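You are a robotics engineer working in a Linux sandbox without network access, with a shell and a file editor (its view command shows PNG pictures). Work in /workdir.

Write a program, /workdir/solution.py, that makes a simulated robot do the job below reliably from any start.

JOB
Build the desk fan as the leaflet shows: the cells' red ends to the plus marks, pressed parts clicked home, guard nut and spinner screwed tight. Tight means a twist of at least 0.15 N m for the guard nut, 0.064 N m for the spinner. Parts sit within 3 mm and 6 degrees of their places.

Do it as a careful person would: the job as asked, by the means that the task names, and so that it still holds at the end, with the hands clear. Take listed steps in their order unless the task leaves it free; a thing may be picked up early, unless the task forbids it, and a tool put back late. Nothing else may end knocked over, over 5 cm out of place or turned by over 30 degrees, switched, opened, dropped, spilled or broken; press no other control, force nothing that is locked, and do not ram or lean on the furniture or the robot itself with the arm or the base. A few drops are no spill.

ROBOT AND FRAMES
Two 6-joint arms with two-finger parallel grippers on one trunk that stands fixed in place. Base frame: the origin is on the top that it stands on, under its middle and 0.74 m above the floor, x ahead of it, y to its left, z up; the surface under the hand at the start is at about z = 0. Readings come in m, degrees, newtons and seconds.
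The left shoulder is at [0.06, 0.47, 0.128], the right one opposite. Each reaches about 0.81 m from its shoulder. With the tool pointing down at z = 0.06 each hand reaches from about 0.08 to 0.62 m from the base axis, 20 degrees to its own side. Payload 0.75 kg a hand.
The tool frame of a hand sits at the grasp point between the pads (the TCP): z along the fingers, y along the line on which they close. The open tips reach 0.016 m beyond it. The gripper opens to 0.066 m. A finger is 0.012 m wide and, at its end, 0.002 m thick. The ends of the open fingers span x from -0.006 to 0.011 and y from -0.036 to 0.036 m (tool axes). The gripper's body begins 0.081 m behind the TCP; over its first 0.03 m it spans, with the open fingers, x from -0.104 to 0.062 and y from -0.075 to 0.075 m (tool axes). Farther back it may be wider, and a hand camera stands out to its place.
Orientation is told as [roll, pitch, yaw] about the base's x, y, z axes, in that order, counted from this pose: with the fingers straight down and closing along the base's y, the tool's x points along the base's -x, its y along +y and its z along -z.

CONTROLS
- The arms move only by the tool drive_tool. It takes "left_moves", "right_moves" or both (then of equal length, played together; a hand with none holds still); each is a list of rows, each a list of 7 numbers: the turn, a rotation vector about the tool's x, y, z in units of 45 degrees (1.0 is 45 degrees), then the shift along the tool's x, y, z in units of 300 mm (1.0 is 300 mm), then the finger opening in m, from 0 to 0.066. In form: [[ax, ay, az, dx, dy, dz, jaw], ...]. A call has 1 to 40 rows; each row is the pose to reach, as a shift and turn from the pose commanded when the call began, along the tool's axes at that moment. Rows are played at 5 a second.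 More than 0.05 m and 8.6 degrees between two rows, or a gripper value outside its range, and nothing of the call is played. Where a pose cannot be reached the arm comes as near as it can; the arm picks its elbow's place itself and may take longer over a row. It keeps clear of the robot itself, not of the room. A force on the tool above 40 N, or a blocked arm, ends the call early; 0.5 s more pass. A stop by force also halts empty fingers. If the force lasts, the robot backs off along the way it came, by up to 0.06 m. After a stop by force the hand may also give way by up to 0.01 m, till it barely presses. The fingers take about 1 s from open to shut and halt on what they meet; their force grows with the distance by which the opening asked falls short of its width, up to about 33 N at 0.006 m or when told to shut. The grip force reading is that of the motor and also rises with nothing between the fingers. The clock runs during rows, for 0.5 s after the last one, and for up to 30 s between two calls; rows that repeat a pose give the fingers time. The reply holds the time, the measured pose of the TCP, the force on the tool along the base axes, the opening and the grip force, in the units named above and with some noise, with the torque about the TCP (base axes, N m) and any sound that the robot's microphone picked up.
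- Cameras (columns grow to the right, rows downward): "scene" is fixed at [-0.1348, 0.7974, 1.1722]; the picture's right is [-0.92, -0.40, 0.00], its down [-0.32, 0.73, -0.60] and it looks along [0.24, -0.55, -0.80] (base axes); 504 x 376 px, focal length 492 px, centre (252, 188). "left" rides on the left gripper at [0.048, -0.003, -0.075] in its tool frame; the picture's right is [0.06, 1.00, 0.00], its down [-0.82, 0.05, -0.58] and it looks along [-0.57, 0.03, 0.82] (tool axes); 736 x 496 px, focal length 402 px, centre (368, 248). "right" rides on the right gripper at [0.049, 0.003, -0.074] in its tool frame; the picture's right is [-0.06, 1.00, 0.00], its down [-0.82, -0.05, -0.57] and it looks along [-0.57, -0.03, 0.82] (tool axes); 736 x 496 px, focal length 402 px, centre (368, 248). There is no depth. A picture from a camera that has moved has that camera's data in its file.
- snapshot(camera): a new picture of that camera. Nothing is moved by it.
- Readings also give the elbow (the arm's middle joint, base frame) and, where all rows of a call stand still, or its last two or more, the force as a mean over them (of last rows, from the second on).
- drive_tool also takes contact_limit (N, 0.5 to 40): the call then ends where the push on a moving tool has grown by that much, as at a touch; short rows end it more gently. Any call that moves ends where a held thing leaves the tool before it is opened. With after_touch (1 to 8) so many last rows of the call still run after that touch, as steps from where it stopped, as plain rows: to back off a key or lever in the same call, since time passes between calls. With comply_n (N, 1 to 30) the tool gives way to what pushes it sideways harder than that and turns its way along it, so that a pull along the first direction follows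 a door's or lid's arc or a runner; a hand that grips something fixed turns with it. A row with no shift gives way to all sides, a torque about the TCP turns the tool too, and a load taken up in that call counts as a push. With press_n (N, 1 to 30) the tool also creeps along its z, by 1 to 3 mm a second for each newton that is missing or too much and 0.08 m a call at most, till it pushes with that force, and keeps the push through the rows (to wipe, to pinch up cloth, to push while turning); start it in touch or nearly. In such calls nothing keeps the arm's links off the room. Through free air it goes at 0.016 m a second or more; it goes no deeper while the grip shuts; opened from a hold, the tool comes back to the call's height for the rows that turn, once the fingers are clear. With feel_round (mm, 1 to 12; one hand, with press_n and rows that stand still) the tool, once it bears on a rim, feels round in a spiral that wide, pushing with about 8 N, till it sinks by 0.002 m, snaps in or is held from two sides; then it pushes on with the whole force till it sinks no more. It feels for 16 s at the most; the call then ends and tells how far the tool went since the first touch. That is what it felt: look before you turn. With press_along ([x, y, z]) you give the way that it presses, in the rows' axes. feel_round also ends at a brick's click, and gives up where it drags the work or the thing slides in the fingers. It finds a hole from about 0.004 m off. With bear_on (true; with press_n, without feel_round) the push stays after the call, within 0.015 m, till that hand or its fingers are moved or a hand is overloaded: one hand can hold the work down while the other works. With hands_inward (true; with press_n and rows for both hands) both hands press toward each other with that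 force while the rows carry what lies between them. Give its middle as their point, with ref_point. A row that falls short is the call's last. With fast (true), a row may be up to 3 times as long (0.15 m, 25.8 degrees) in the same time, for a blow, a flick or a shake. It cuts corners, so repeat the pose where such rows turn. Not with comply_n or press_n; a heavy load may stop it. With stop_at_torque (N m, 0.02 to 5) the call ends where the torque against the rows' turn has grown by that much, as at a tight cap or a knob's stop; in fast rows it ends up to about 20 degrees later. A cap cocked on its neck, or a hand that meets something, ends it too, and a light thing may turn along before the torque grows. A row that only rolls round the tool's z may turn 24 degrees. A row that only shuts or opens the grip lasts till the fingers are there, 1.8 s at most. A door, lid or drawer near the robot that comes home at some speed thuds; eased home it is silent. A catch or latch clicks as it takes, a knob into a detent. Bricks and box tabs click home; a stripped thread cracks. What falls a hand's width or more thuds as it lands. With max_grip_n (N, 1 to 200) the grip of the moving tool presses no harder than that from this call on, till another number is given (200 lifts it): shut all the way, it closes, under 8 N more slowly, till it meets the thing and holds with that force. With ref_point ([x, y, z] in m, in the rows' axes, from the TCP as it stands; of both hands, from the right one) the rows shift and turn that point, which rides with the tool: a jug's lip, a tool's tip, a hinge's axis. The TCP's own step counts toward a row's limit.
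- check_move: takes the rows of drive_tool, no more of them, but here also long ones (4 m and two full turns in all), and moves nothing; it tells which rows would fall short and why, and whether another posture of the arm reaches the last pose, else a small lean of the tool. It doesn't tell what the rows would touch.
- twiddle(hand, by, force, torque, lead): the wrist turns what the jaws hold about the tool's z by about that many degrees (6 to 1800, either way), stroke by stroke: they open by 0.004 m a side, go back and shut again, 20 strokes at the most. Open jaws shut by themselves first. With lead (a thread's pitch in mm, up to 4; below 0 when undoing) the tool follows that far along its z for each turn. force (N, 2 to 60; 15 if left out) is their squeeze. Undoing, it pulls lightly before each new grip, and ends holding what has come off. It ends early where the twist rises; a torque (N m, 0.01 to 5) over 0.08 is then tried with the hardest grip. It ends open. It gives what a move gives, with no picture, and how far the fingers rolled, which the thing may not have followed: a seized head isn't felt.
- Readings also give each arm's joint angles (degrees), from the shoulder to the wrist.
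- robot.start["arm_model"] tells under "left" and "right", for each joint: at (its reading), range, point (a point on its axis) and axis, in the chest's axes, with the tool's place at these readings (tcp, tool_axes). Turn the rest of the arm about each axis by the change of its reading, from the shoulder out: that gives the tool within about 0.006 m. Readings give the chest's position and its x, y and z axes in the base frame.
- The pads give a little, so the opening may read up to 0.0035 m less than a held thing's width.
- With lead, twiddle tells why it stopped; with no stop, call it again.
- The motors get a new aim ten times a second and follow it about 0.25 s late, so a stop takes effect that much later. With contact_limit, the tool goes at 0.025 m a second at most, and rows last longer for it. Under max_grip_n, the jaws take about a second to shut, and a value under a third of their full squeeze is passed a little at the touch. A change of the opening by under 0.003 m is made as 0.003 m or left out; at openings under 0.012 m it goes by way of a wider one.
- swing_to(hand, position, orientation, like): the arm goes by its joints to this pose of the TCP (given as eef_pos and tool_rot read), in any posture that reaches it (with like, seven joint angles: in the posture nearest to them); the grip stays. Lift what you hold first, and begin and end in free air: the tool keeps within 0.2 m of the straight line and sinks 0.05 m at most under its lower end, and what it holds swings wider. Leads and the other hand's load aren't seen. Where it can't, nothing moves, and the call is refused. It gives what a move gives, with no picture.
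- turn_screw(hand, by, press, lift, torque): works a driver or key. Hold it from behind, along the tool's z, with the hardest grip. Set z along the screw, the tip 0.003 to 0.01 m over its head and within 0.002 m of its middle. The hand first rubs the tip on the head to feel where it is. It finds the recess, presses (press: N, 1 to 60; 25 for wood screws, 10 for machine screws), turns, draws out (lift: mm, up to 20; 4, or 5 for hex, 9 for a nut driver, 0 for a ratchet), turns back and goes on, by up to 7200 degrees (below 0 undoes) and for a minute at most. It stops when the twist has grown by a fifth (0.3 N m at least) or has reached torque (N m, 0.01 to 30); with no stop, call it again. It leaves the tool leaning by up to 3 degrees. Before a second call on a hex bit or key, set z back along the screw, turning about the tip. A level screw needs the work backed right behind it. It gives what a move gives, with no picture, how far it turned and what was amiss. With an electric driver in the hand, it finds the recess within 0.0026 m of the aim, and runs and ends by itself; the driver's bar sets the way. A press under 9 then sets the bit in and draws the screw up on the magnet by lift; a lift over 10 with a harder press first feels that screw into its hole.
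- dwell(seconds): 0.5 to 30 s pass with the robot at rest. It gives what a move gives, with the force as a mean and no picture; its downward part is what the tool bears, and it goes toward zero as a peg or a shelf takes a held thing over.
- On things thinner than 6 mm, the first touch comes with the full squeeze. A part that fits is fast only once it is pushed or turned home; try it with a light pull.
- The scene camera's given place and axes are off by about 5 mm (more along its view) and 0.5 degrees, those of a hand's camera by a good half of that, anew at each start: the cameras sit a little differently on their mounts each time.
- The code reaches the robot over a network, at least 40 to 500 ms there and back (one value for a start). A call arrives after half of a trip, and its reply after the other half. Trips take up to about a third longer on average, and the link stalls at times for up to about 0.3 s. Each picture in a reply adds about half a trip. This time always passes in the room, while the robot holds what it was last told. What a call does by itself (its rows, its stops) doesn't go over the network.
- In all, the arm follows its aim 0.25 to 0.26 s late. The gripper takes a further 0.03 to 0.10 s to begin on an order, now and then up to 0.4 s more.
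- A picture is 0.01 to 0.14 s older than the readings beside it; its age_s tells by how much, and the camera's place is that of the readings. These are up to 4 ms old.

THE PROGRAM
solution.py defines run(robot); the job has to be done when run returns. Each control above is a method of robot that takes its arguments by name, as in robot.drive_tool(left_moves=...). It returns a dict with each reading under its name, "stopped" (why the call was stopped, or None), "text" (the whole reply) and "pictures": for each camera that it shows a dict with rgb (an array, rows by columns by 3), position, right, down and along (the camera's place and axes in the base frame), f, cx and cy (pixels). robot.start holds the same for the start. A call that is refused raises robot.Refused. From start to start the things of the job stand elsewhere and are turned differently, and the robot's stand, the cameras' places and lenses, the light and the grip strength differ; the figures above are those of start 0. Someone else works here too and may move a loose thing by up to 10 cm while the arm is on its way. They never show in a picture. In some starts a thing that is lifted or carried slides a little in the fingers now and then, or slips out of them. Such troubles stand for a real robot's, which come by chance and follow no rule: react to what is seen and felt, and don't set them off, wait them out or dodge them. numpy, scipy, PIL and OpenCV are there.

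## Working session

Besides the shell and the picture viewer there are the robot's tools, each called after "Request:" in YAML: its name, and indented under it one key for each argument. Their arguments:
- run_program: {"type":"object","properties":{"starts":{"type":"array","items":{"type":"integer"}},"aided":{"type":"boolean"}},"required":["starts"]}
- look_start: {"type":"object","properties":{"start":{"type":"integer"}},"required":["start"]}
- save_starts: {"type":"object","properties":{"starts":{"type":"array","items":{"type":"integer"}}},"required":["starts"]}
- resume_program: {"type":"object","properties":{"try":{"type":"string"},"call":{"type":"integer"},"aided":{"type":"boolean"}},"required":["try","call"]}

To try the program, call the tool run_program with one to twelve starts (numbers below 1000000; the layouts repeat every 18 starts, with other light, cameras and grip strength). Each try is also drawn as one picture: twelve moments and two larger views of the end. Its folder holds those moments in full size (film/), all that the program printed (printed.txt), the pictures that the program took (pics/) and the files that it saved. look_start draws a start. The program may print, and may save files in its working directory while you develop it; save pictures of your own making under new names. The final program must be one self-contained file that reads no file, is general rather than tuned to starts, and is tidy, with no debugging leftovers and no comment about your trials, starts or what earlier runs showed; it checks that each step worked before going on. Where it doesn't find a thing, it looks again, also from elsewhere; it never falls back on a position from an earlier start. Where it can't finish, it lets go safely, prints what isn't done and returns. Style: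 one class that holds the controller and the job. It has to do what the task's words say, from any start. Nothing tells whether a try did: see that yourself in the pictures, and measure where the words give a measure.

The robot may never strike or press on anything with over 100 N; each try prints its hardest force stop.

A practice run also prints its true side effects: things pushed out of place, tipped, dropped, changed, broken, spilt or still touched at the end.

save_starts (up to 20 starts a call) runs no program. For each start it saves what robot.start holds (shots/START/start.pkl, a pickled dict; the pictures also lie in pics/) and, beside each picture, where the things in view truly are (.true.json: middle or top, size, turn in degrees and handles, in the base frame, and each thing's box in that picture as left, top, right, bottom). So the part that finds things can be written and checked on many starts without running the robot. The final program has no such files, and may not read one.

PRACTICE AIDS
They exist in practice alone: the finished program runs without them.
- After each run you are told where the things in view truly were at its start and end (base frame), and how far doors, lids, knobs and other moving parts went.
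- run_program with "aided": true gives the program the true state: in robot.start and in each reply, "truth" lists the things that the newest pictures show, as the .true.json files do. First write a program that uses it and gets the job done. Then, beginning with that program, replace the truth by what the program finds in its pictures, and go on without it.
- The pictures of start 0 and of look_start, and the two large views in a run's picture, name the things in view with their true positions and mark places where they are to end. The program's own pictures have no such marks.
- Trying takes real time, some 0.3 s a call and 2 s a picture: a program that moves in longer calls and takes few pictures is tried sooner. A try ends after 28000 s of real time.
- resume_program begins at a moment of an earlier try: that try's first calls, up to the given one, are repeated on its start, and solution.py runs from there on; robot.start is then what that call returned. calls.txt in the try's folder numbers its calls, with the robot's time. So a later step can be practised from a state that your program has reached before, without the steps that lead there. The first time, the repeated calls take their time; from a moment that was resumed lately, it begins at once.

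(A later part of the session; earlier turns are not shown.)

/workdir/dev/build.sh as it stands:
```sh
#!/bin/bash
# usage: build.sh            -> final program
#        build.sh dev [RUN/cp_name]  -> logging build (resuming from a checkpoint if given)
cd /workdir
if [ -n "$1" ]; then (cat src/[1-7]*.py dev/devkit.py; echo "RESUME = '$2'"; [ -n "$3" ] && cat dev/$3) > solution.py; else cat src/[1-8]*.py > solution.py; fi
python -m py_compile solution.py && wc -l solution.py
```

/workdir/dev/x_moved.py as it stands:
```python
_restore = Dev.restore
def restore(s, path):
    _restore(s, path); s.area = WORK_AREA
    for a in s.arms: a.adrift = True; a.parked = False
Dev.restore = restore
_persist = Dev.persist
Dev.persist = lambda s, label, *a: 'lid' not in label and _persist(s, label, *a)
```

```bash
cd /workdir; sed -n 254,308p src/70_job.py; grep -n "back guard" src/30_parts.py; grep -n "def rim_grips" -A12 src/30_parts.py; cut -c1-200 runs/040_start421/printed.txt | head -30
```

```text
                self.trim(arm, goal, free=False)
            lowest, stalls = (self.height(arm), 0) if self.height(arm) < lowest - 0.8 else (lowest, stalls + 1)

    def bear_down(self, arm):
        """Pushes on the held part, and harder whenever it stops, until it clicks or has had what its kind takes."""
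        sort, clicks, force = arm.part.kind, self.clicks, 3
        while self.clicks == clicks and force <= sort.force:
            before = self.height(arm)
            if not self.push(arm, force, self.over_place(arm, 0.5 * (force == 3))) or self.height(arm) < -4:
                return
            if self.height(arm) > before - 1:
                if force > 10 and self.height(arm) > sort.stall:
                    return
                force += 4

    def insert(self, arm):
        """Lowers the held part into its seat, pushes it down there and lets go."""
        part, sort, clicks = arm.part, arm.part.kind, self.clicks
        self.lower(arm)
        if self.clicks == clicks:
            self.bear_down(arm)
        home, grip = self.clicks > clicks, arm.grip
        if sort.force > 10 and not home:
            with suppress(Setback):
                self.measure_grip(self.look(arm))
        if not home and (self.height(arm) > sort.stall or tilt_of(inverse(grip) @ arm.grip) > 6):
            self.push(arm, 0)
            self.rise(arm, sort.entry + 15)
            raise Setback(f"the {part.name} does not go in")
        part.rise = max(self.height(arm), 0) if sort.thread else sort.perch * (not home)
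        part.pose = raised(self.place_of(part), part.rise)
        self.fan.append(part)
        self.let_go(arm, part)
        if not home:
            self.verify(arm, part)

    def seated(self, arm, part):
        """Whether a part that has been left in the fan sits at its place. If it is not there at all, it is lost."""
        askew, first = [], self.look(arm)
        for view in chain([first], self.look_round(arm, carry(self.place_of(part), part.kind.shape.middle), 200)):
            for guess in ASKEW:
                part.pose = raised(self.place_of(part), part.rise) @ from_twist(guess)
                found = self.sight_fan(view, part)
                if not found or found.share > 0.6:
                    break
            if not found:
                self.find_fan()
            elif found.count > 25 and found.share > 0.6:
                part.pose = keyed(view, part.kind, part.pose)
                miss = twist_of(inverse(raised(self.place_of(part), part.rise)) @ part.pose)
                level = norm(miss[3:5]) < 3.5 + 2 * part.rise * part.kind.clicks
                square = part.kind.period != 180 or abs(miss[5]) < 4
                if norm(miss[:2]) < 2 and -4 < miss[2] < 2.2 and level and square:
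                    return True
                askew.append(part.pose)
176:    """Holds on the thin wall of the back guard."""
232:    "back guard": kind(back_guard_shape(), PALE, [disc(66, 32), block(85, 9, 45)], 180,
244:                        [on_axis(123.0)], 14, (20, 35.3, 0), "back guard", stall=2.5, probes=[((0, 10, 35), PALE)],
247:                 [on_axis(127.2, 77), on_axis(127.2, -77)], 9, None, "back guard", clicks=True, stall=5.5, perch=2.2,
175:def rim_grips(turns, cost=0.0):
176-    """Holds on the thin wall of the back guard."""
177-    return [hold for turn in turns
178-            for hold in grips(3.2, 20, (turn, turn + 180), carry(rot_z(turn), (0, 64.4, 0))[:2], cost)]
179-
180-
181-def kind(piece, colour, blocks, period, holds, seats=(), entry=0.0, top=None, parent="foot", probes=(), key=None,
182-         clicks=False, force=3, spring=0.0, thread=None, stall=5.0, perch=0.0, opening=12.0, rescues=(),
183-         axis=(0, 0, 0)):
184-    """What is known of a kind of part.
185-
186-    period: the turn after which it looks the same (0 if round); seats: its poses in the foot's frame;
187-    entry: how far over its seat it first meets the fan; stall: how far over it a light push may leave it;
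Trouble with fitting the cell: the cell does not go in.
Trouble with fitting the back guard: the back guard is not in its place.
Trouble with fitting the back guard: the back guard cannot be moved.
Trouble with fitting the back guard: the back guard cannot be moved.
Trouble with fitting the back guard: the back guard cannot be moved.
Trouble with fitting the back guard: the back guard cannot be moved.
Trouble with fitting the back guard: the back guard cannot be moved.
Trouble with fitting the back guard: the back guard cannot be moved.
Trouble with fitting the back guard: the back guard cannot be moved.
Trouble with fitting the back guard: the back guard cannot be moved.
Trouble with fitting the back guard: the back guard cannot be moved.
Trouble with fitting the back guard: the back guard cannot be moved.
Trouble with fitting the back guard: the back guard cannot be moved.
Not done: fitting the back guard, fitting the nut, fitting the propeller, fitting the spinner, fitting the front guard, fitting the clip, fitting the second clip, fitting the cap.
```

```bash
cd /workdir; cat dev/devkit.py | cut -c1-200 | head -120; sed -n 183,190p runs/040_start419/calls.txt; sed -n 282,290p runs/040_start422/calls.txt
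```

```text
# ---- dev only
import pickle, time, sys, os, traceback
np.set_printoptions(suppress=True, linewidth=200, precision=1)
cv2.setNumThreads(1)
TRUE = {'weighted foot':'foot','long cell':'cell','battery lid':'lid','speed knob':'knob','yoke':'yoke','motor pod':'pod','back guard':'back guard','guard nut':'nut','three-blade propeller':'propeller
OUT = open('dev.txt', 'a')
def tp(t): return shift(t['centre'][0]*1000, t['centre'][1]*1000, 0) @ rot_z(t['yaw'])
class Spy:
    def __init__(s, robot): s._r = robot; s.start = robot.start; s.Refused = robot.Refused; s.n = 0; s.shot = None; s.log = []
    def __getattr__(s, name):
        def f(**kw):
            s.n += 1
            try: r = getattr(s._r, name)(**kw)
            except s.Refused as e: print('   #%d %s REFUSED %s' % (s.n, name, str(e)[:200]), file=OUT, flush=True); raise
            if name == 'snapshot': s.shot = r
            else: s.log.append((s.n, name, kw, {k: v for k, v in r.items() if k not in ('pictures', 'truth', 'text')}))
            extra = {k: v for k, v in r.items() if v and not (k.startswith(('left_', 'right_', 'chest', 'stopped in')) or 'joints allow' in k or k in ('text', 'clock', 'pictures', 'truth', 'stops so f
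            if extra and name != 'snapshot' or 'heard' in extra: print('   #%d %s %s' % (s.n, name, str(extra)[:260]), file=OUT, flush=True)
            return r
        return f
class Dev(FanBuilder):
    met = 0
    def __init__(s, robot, resume=None):
        s.shots = 0; s.tag = ''; s.t0 = time.time(); s.detail = False
        if resume: s.robot = Spy(robot); s.restore('/workdir/runs/%s.pkl' % resume); s.call('dwell', seconds=0.5); s.robot.n = s.calls + 1
        else: super().__init__(Spy(robot))
        s.skip = bool(resume)
    def look(s, arm):
        v = super().look(arm); s.shots += 1; v.name = '%03d_%s_%s' % (s.shots, arm.name[0], s.tag); v.truth = s.robot.shot.get('truth')
        p = s.robot.shot['pictures'][arm.name]; v.raw = p['rgb']
        pickle.dump(dict(pic=p, arm={k: x for k, x in vars(arm).items() if k != 'part'}, held=arm.part and arm.part.name, joints=v.joints, gap=v.gap, truth=v.truth, n=s.robot.n,
                         parts=[(q.name, 'fitted' if any(q is f for f in s.fan) else 'loose', q.pose, q.seat, q.rise) for q in s.parts], fan=[q.name for q in s.fan], tools={a.name: s.tool(a) for a in 
        return v
    def say(s, *a): print('[%d t%.0f r%.0f p%d]' % (s.robot.n, s.reply['clock'], time.time() - s.t0, s.shots), *[round(float(x), 2) if isinstance(x, float) else x for x in a], file=OUT, flush=True)
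    def checkpoint(s, name):
        s.calls = s.robot.n; kinds = [p.kind for p in s.parts]
        for p in s.parts: p.kind = None
        pickle.dump({k: v for k, v in vars(s).items() if k not in ('robot', 'reply', 't0')}, open('cp_%s.pkl' % name, 'wb'))
        for p, k in zip(s.parts, kinds): p.kind = k
        s.say('=====', name)
    def restore(s, path):
        vars(s).update(pickle.load(open(path, 'rb')))
        for p in s.parts: p.kind = KIT[p.name]; p.stuck = getattr(p, 'stuck', False)
        for a in s.arms: a.balance = getattr(a, 'balance', np.ones(3))
    def persist(s, label, method, *a):
        tag = ''.join(map(str, a)).replace(' ', '') or method.__name__
        if s.skip and tag != s.tag: return True
        s.skip = False; s.tag = tag; s.checkpoint(s.tag); ok = super().persist(label, method, *a); s.truths(); return ok
    def install(s, *a):
        try: super().install(*a)
        except Setback: raise
        except Exception: traceback.print_exc(file=OUT); OUT.flush(); raise
    def recover(s):
        try: s.recover2()
        except Setback: raise
        except Exception: traceback.print_exc(file=OUT); OUT.flush(); raise
    def recover2(s): s.say('RECOVER after', s.why); return FanBuilder.recover(s)
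    def true_pose(s, part):
        c = [t for t in (s.robot.shot or {}).get('truth') or [] if TRUE.get(t['name']) == part.name]
        return min(c, key=lambda t: norm((tp(t) - part.pose)[:2, 3])) if c else None
    def truths(s):
        T = (s.robot.shot or {}).get('truth') or []; f = [t for t in T if t['name'] == 'weighted foot']
        if f and s.fan:
            F = inverse(tp(f[0])); s.say('  truth foot', f[0]['centre'][:2], f[0]['yaw'], [(TRUE[t['name']], *carry(F, 1000 * np.array(t['centre'])).round().astype(int).tolist(), round(wrap(t['yaw'] -
    def survey(s):
        super().survey(); s.say('walls', [int(w[0, 3]) for w in s.walls], 'fixtures', [np.r_[f.pose[:2, 3], 2 * f.kind.blocks[0, 2:4]].astype(int).tolist() for f in s.fixtures])
    def choose_site(s):
        t = super().choose_site(); s.say('site', (t @ on_axis(0))[:2, 3], yaw_of(t), [p.name for p in s.parts if p.name != 'foot' and s.hinders(p, t)]); return t
    def recalibrate(s, views=()):
        super().recalibrate(views)
        if not views: s.say('calib', *[a.offsets for a in s.arms], max(x.misfit for x in s.sightings))
    def take_stock(s, views, names):
        n = len(s.parts); super().take_stock(views, names)
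        if s.site is not None: s.say('stock', names, [(p.name, p.pose[:3, 3].round()) for p in s.parts[n:]])
    def choose(s, part, goals):
        p = super().choose(part, goals)
        s.say('choose', part.name, part.pose[:3, 3], *(['NONE'] if p is None else [p.arm.name, 'lean %.0f gap %.0f score %.1f' % (180 - tilt_of(p.grasp), p.gap, p.score), 'q', solve(p.arm.name, part.p
    def sight(s, view, thing, reach=0):
        f = super().sight(view, thing, reach)
        if s.site is not None and hasattr(thing, 'name'): s.say('  sight', thing.name, '%.2f %.2f %d' % (f.share, f.outline, f.count), '' if f.good else 'BAD', twist_of(inverse(thing.pose) @ f.pose)[[
        return f
    def measure_grip(s, view, again=True):
        g = view.arm.grip; f = super().measure_grip(view, again)
        s.say('  held %.2f %d' % (f.share, f.count), twist_of(inverse(TIPS) @ view.arm.grip @ inverse(g) @ TIPS), 'gap', view.gap); return f
    def sight_fan(s, view, doubtful=None):
        global fit
        old = s.fan[0].pose; keep = fit; got = []
        def spy(*a, **k): got.append(keep(*a, **k)); return got[-1]
        fit = spy
        try: r = super().sight_fan(view, doubtful)
        finally: fit = keep
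        names = [p.name for p in s.fan] + ['?']
        s.say('  fan', '' if r else 'NOMATCH', ' '.join('%s %.2f/%d' % (n[:5], f.share, f.count) for n, f in zip(names, got[0]) if f.count > 15), twist_of(inverse(old) @ s.fan[0].pose)[[0, 1, 2, 5]],
              *(['miss', doubtful.name, twist_of(inverse(raised(s.place_of(doubtful), doubtful.rise)) @ doubtful.pose), 'rise', float(doubtful.rise)] if doubtful is not None else []))
        return r
    def offs(s, arm):
        if arm.part and arm.part.seat is not None:
            return (s.tool(arm) @ arm.grip - s.place_of(arm.part))[:3, 3]
    def sink(s, arm, goal, **k):
        n = s.robot.n; super().sink(arm, goal, **k)
        if s.robot.n - n > 9: s.say('  sink', s.robot.n - n, (s.tool(arm) - goal)[:3, 3])
    def creep(s, arm, goal, free=True):
        r = super().creep(arm, goal, free)
        if not free and s.offs(arm) is not None: s.trail = getattr(s, 'trail', []) + ['%.1f(%.1f)' % (s.offs(arm)[2], norm(s.offs(arm)[:2]))]
        return r
    def push(s, arm, force, over=None):
        r = super().push(arm, force, over)
        if over is not None:
            s.say('  push', arm.name[0], force, s.offs(arm) if s.offs(arm) is not None else (s.tool(arm) - over)[:3, 3], 'F', np.round(s.reply[arm.name + '_ft_force']), ' '.join(getattr(s, 'trail', []
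        return r
    def twist(s, arm):
        m = super().twist(arm); key = s.robot.n
        if getattr(s, 'twisted', None) != key: s.twisted = key; s.twists = getattr(s, 'twists', []) + ['%.0f:%.2f' % (s.read_joints(arm)[5], m)]
        return m
    def stroke(s, arm, part, friction):
        z = s.tool(arm)[:3, 3]; r = super().stroke(arm, part, friction); s.say('  stroke', r, float(friction), ' '.join(s.twists), s.tool(arm)[:3, 3] - z); s.twists = []; return r
    def press(s, part): s.say('press', part.name, s.clicks_due()); super().press(part); s.say('pressed', s.clicks_due())
    def pinch(s, part): s.say('pinch', s.clicks_due()); s.detail = True; super().pinch(part); s.detail = False; s.say('pinched', s.clicks_due())
    def trim(s, arm, goal, movers=(0, 4), free=True):
        m = s.miss(arm, goal); super().trim(arm, goal, movers, free)
183 336.2 s snapshot
184 337.6 s drive_tool
185 339.1 s drive_tool
186 342.5 s drive_tool
187 342.7 s snapshot
188 351.7 s drive_tool
189 353.8 s drive_tool
190 354.0 s snapshot
282 450.9 s drive_tool
283 451.0 s check_move
284 455.7 s drive_tool
285 459.6 s drive_tool
286 459.7 s snapshot
287 461.2 s drive_tool
288 462.7 s drive_tool
```

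```bash
cd /workdir; cat >> dev/x_moved.py <<'E'
RESUME = '041_start%s/cp_cell1' % os.getcwd().split('start')[-1]
E
ls runs/041_start419/cp_cell1.pkl runs/041_start422/cp_cell1.pkl; dev/build.sh dev x x_moved.py; tail -5 solution.py
```

```text
runs/041_start419/cp_cell1.pkl
runs/041_start422/cp_cell1.pkl
2660 solution.py
    for a in s.arms: a.adrift = True; a.parked = False
Dev.restore = restore
_persist = Dev.persist
Dev.persist = lambda s, label, *a: 'lid' not in label and _persist(s, label, *a)
RESUME = '041_start%s/cp_cell1' % os.getcwd().split('start')[-1]
```

Request:
resume_program:
  try: "040_start422"
  call: 286
  aided: true

```text
start 422: the program ran to its end; ended at 564 s after 68 calls; force stops 0; side effects: none; picture: runs/043_start422/film.png
truly, at the start (base frame, m): weighted foot middle [0.373, 0.076, 0.017], turned -4.0 degrees; back guard middle [0.415, 0.255, 0.022], turned -90.0 degrees; three-blade propeller middle [0.373, 0.47, 0.01], turned -154.0 degrees; front guard middle [0.397, -0.116, 0.021], turned 93.0 degrees; long cell middle [0.239, -0.007, 0.009], turned -171.0 degrees; long cell middle [0.096, 0.349, 0.009], turned 115.0 degrees; battery lid middle [0.219, 0.306, 0.009], turned -38.0 degrees; yoke middle [0.097, -0.217, 0.029], turned -6.0 degrees; motor pod middle [0.499, -0.337, 0.044], turned -109.0 degrees; guard nut middle [0.17, -0.169, 0.006], turned 176.0 degrees; spinner middle [0.428, -0.243, 0.008], turned -82.0 degrees; rim clip middle [0.342, -0.38, 0.007], turned -129.0 degrees; rim clip middle [0.359, -0.238, 0.007], turned 120.0 degrees; centre cap middle [0.104, 0.011, 0.005], turned 165.0 degrees; long cell rest middle [0.275, 0.205, 0.004], turned -90.0 degrees; desk fan leaflet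 middle [0.589, 0.07, 0.133], turned -90.0 degrees
truly, at the end (base frame, m): weighted foot middle [0.251, 0.033, 0.017], turned -180.0 degrees; back guard middle [0.415, 0.255, 0.022], turned -90.0 degrees; three-blade propeller middle [0.373, 0.47, 0.01], turned -154.0 degrees; front guard middle [0.397, -0.116, 0.021], turned 93.0 degrees; long cell middle [0.25, 0.077, 0.02], turned -180.0 degrees; long cell middle [0.251, 0.05, 0.019], turned -180.0 degrees; battery lid middle [0.219, 0.306, 0.009], turned -38.0 degrees; speed knob middle [0.254, 0.404, 0.007], turned -64.0 degrees; yoke middle [0.097, -0.217, 0.029], turned -6.0 degrees; motor pod middle [0.499, -0.337, 0.044], turned -109.0 degrees; guard nut middle [0.17, -0.169, 0.006], turned 176.0 degrees; spinner middle [0.428, -0.243, 0.008], turned -82.0 degrees; rim clip middle [0.342, -0.38, 0.007], turned -129.0 degrees; rim clip middle [0.359, -0.238, 0.007], turned 120.0 degrees; centre cap middle [0.104, 0.011, 0.005], turned 165.0 degrees; long cell rest middle [0.275, 0.205, 0.004], turned -90.0 degrees
Trouble with fitting the second cell: the cell is not where it was.
Not done: fitting the lid, fitting the knob, fitting the yoke, fitting the pod, fitting the back guard, fitting the nut, fitting the propeller, fitting the spinner, fitting the front guard, fitting the clip, fitting the second clip, fitting the cap.
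```

```bash
cd /workdir; cut -c1-220 runs/043_start422/dev.txt | head -50
```

```text
[141 t461 r1 p36] ===== cell1
[141 t461 r1 p36] choose cell [ 93.4 350.7   0. ] NONE
[146 t468 r7 p36] choose cell [ 93.4 350.7   0. ] left lean 20 gap 38 score 7.0 q [-71. -11. 149.  -2.  61.  -4.]
[150 t473 r12 p37]   sight cell 0.04 0.00 194 BAD [-0.7  1.5 -2.6]
[150 t473 r12 p37]   sight cell 0.18 0.21 158 BAD [-38.5  27.4   0.1]
[150 t473 r12 p37]   sight cell 0.18 0.21 158 BAD [-38.5  27.4   0.1]
   SETBACK the cell is not where it was
[150 t473 r12 p37] RECOVER after the cell is not where it was
[160 t495 r35 p41] stock ['cell'] [('cell', array([ 86., 284.,   0.]))]
[164 t506 r42 p41] choose cell [ 86.1 284.3   0. ] left lean 0 gap 38 score 13.8 q [-82. -16. 150.   0.  46. -17.]
[166 t509 r46 p42]   sight cell 0.89 0.94 236  [ 0.1  0.2 -0. ]
[168 t511 r47 p43]   sight cell 0.90 0.93 246  [0.  0.3 0.1]
[176 t520 r56 p44]   held 0.82 202 [-1.3  0.  -0.5 -0.   0.  -0.1] gap 16.5
[178 t524 r62 p45]   fan  foot 0.99/350 cell 0.75/162 [ 1.8  1.  -0.1  0.7]
[180 t526 r67 p46]   held 0.80 202 [-0.1  0.   0.  -0.1  0.   0.1] gap 16.5
[180 t526 r67 p46]   fan  foot 0.92/350 cell 0.79/181 [ 0.3  0.1 -0.  -0. ]
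[184 t530 r73 p47]   held 0.77 202 [ 0.  -0.   0.1 -0.   0.2 -0. ] gap 16.5
[184 t530 r73 p47]   fan  foot 0.93/350 cell 0.71/161 [-0.   0.  -0.   0.1]
[203 t554 r112 p47]   push l 3 [-0.5 -0.1  2.8] F [ 4. -8.  7.] 10.2(2.1) t(1.8) 0.3(0.3) t(1.0) 9.4(1.8) t(0.9) 7.0(2.6) t(1.1) 5.3(0.8) t(0.8) 5.3(0.8) t(0.8) 5.2(0.8) t(0.9) 4.8(0.9) t(1.0)
   #204 drive_tool {'heard': 'snap'}
[204 t556 r115 p47]   push l 3 [-0.6  0.4  0.6] F [  4. -11.   8.] 
[207 t560 r120 p47]   truth foot [0.251, 0.033] -180.0 [('cell', 1, -44, 20, 0), ('cell', 1, -17, 37, 0)]
[208 t564 r122 p47] END cell1 cpu 6.2
```

Request:
resume_program:
  try: "040_start419"
  call: 187
  aided: true

```text
start 419: the program ran to its end; ended at 529 s after 131 calls; force stops 0; side effects: none; picture: runs/044_start419/film.png
truly, at the start (base frame, m): weighted foot middle [0.15, 0.071, 0.017], turned 6.0 degrees; back guard middle [0.406, 0.25, 0.022], turned -89.0 degrees; three-blade propeller middle [0.326, 0.472, 0.01], turned 86.0 degrees; front guard middle [0.415, -0.115, 0.021], turned -90.0 degrees; long cell middle [0.213, 0.499, 0.009], turned -108.0 degrees; long cell middle [0.181, 0.234, 0.009], turned -121.0 degrees; battery lid middle [0.426, 0.077, 0.009], turned -105.0 degrees; speed knob middle [0.233, 0.382, 0.007], turned -114.0 degrees; yoke middle [0.317, 0.072, 0.029], turned 4.0 degrees; motor pod middle [0.335, -0.258, 0.044], turned -101.0 degrees; guard nut middle [0.599, -0.236, 0.006], turned -115.0 degrees; spinner middle [0.287, -0.392, 0.008], turned 151.0 degrees; rim clip middle [0.324, -0.344, 0.007], turned 96.0 degrees; rim clip middle [0.549, -0.228, 0.007], turned -178.0 degrees; centre cap middle [0.387, -0.427, 0.005], turned -112.0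 degrees; yoke rest middle [0.275, -0.065, 0.006], turned -90.0 degrees
truly, at the end (base frame, m): weighted foot middle [0.234, 0.038, 0.017], turned 180.0 degrees; back guard middle [0.406, 0.25, 0.022], turned -89.0 degrees; three-blade propeller middle [0.326, 0.472, 0.01], turned 86.0 degrees; front guard middle [0.415, -0.115, 0.021], turned -90.0 degrees; long cell middle [0.234, 0.055, 0.02], turned 180.0 degrees; long cell middle [0.234, 0.082, 0.019], turned 180.0 degrees; battery lid middle [0.426, 0.077, 0.009], turned -105.0 degrees; speed knob middle [0.233, 0.382, 0.007], turned -114.0 degrees; yoke middle [0.192, -0.078, 0.029], turned -176.0 degrees; motor pod middle [0.335, -0.258, 0.044], turned -101.0 degrees; guard nut middle [0.599, -0.236, 0.006], turned -115.0 degrees; spinner middle [0.287, -0.392, 0.008], turned 151.0 degrees; rim clip middle [0.324, -0.344, 0.007], turned 96.0 degrees; centre cap middle [0.387, -0.427, 0.005], turned -112.0 degrees; scent cap middle [0.365, 0.615, 0.007], turned -90.0 degrees; speed wheel middle [0.31, 0.65, 0.006], turned -90.0 degrees
Trouble with fitting the second cell: the cell is not where it was.
Not done: fitting the lid, fitting the knob, fitting the yoke, fitting the pod, fitting the back guard, fitting the nut, fitting the propeller, fitting the spinner, fitting the front guard, fitting the clip, fitting the second clip, fitting the cap.
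```

```bash
cd /workdir; dev/build.sh; python dev/lint.py | cut -c1-80; awk 'length>120' solution.py; tail -3 solution.py; rm -rf dev/src_045; cp -r src dev/src_045
```

```text
2515 solution.py
unused def run
unused def __init__
no self use rows
no self use lifted
no self use orient
no self use measure_grip
shadowing [('pose', 'at'), ('shift', 'x'), ('turn_of', 'axis'), ('adjoint', 'x')
unknown self attrs set()

def run(robot):
    FanBuilder(robot).build()
```

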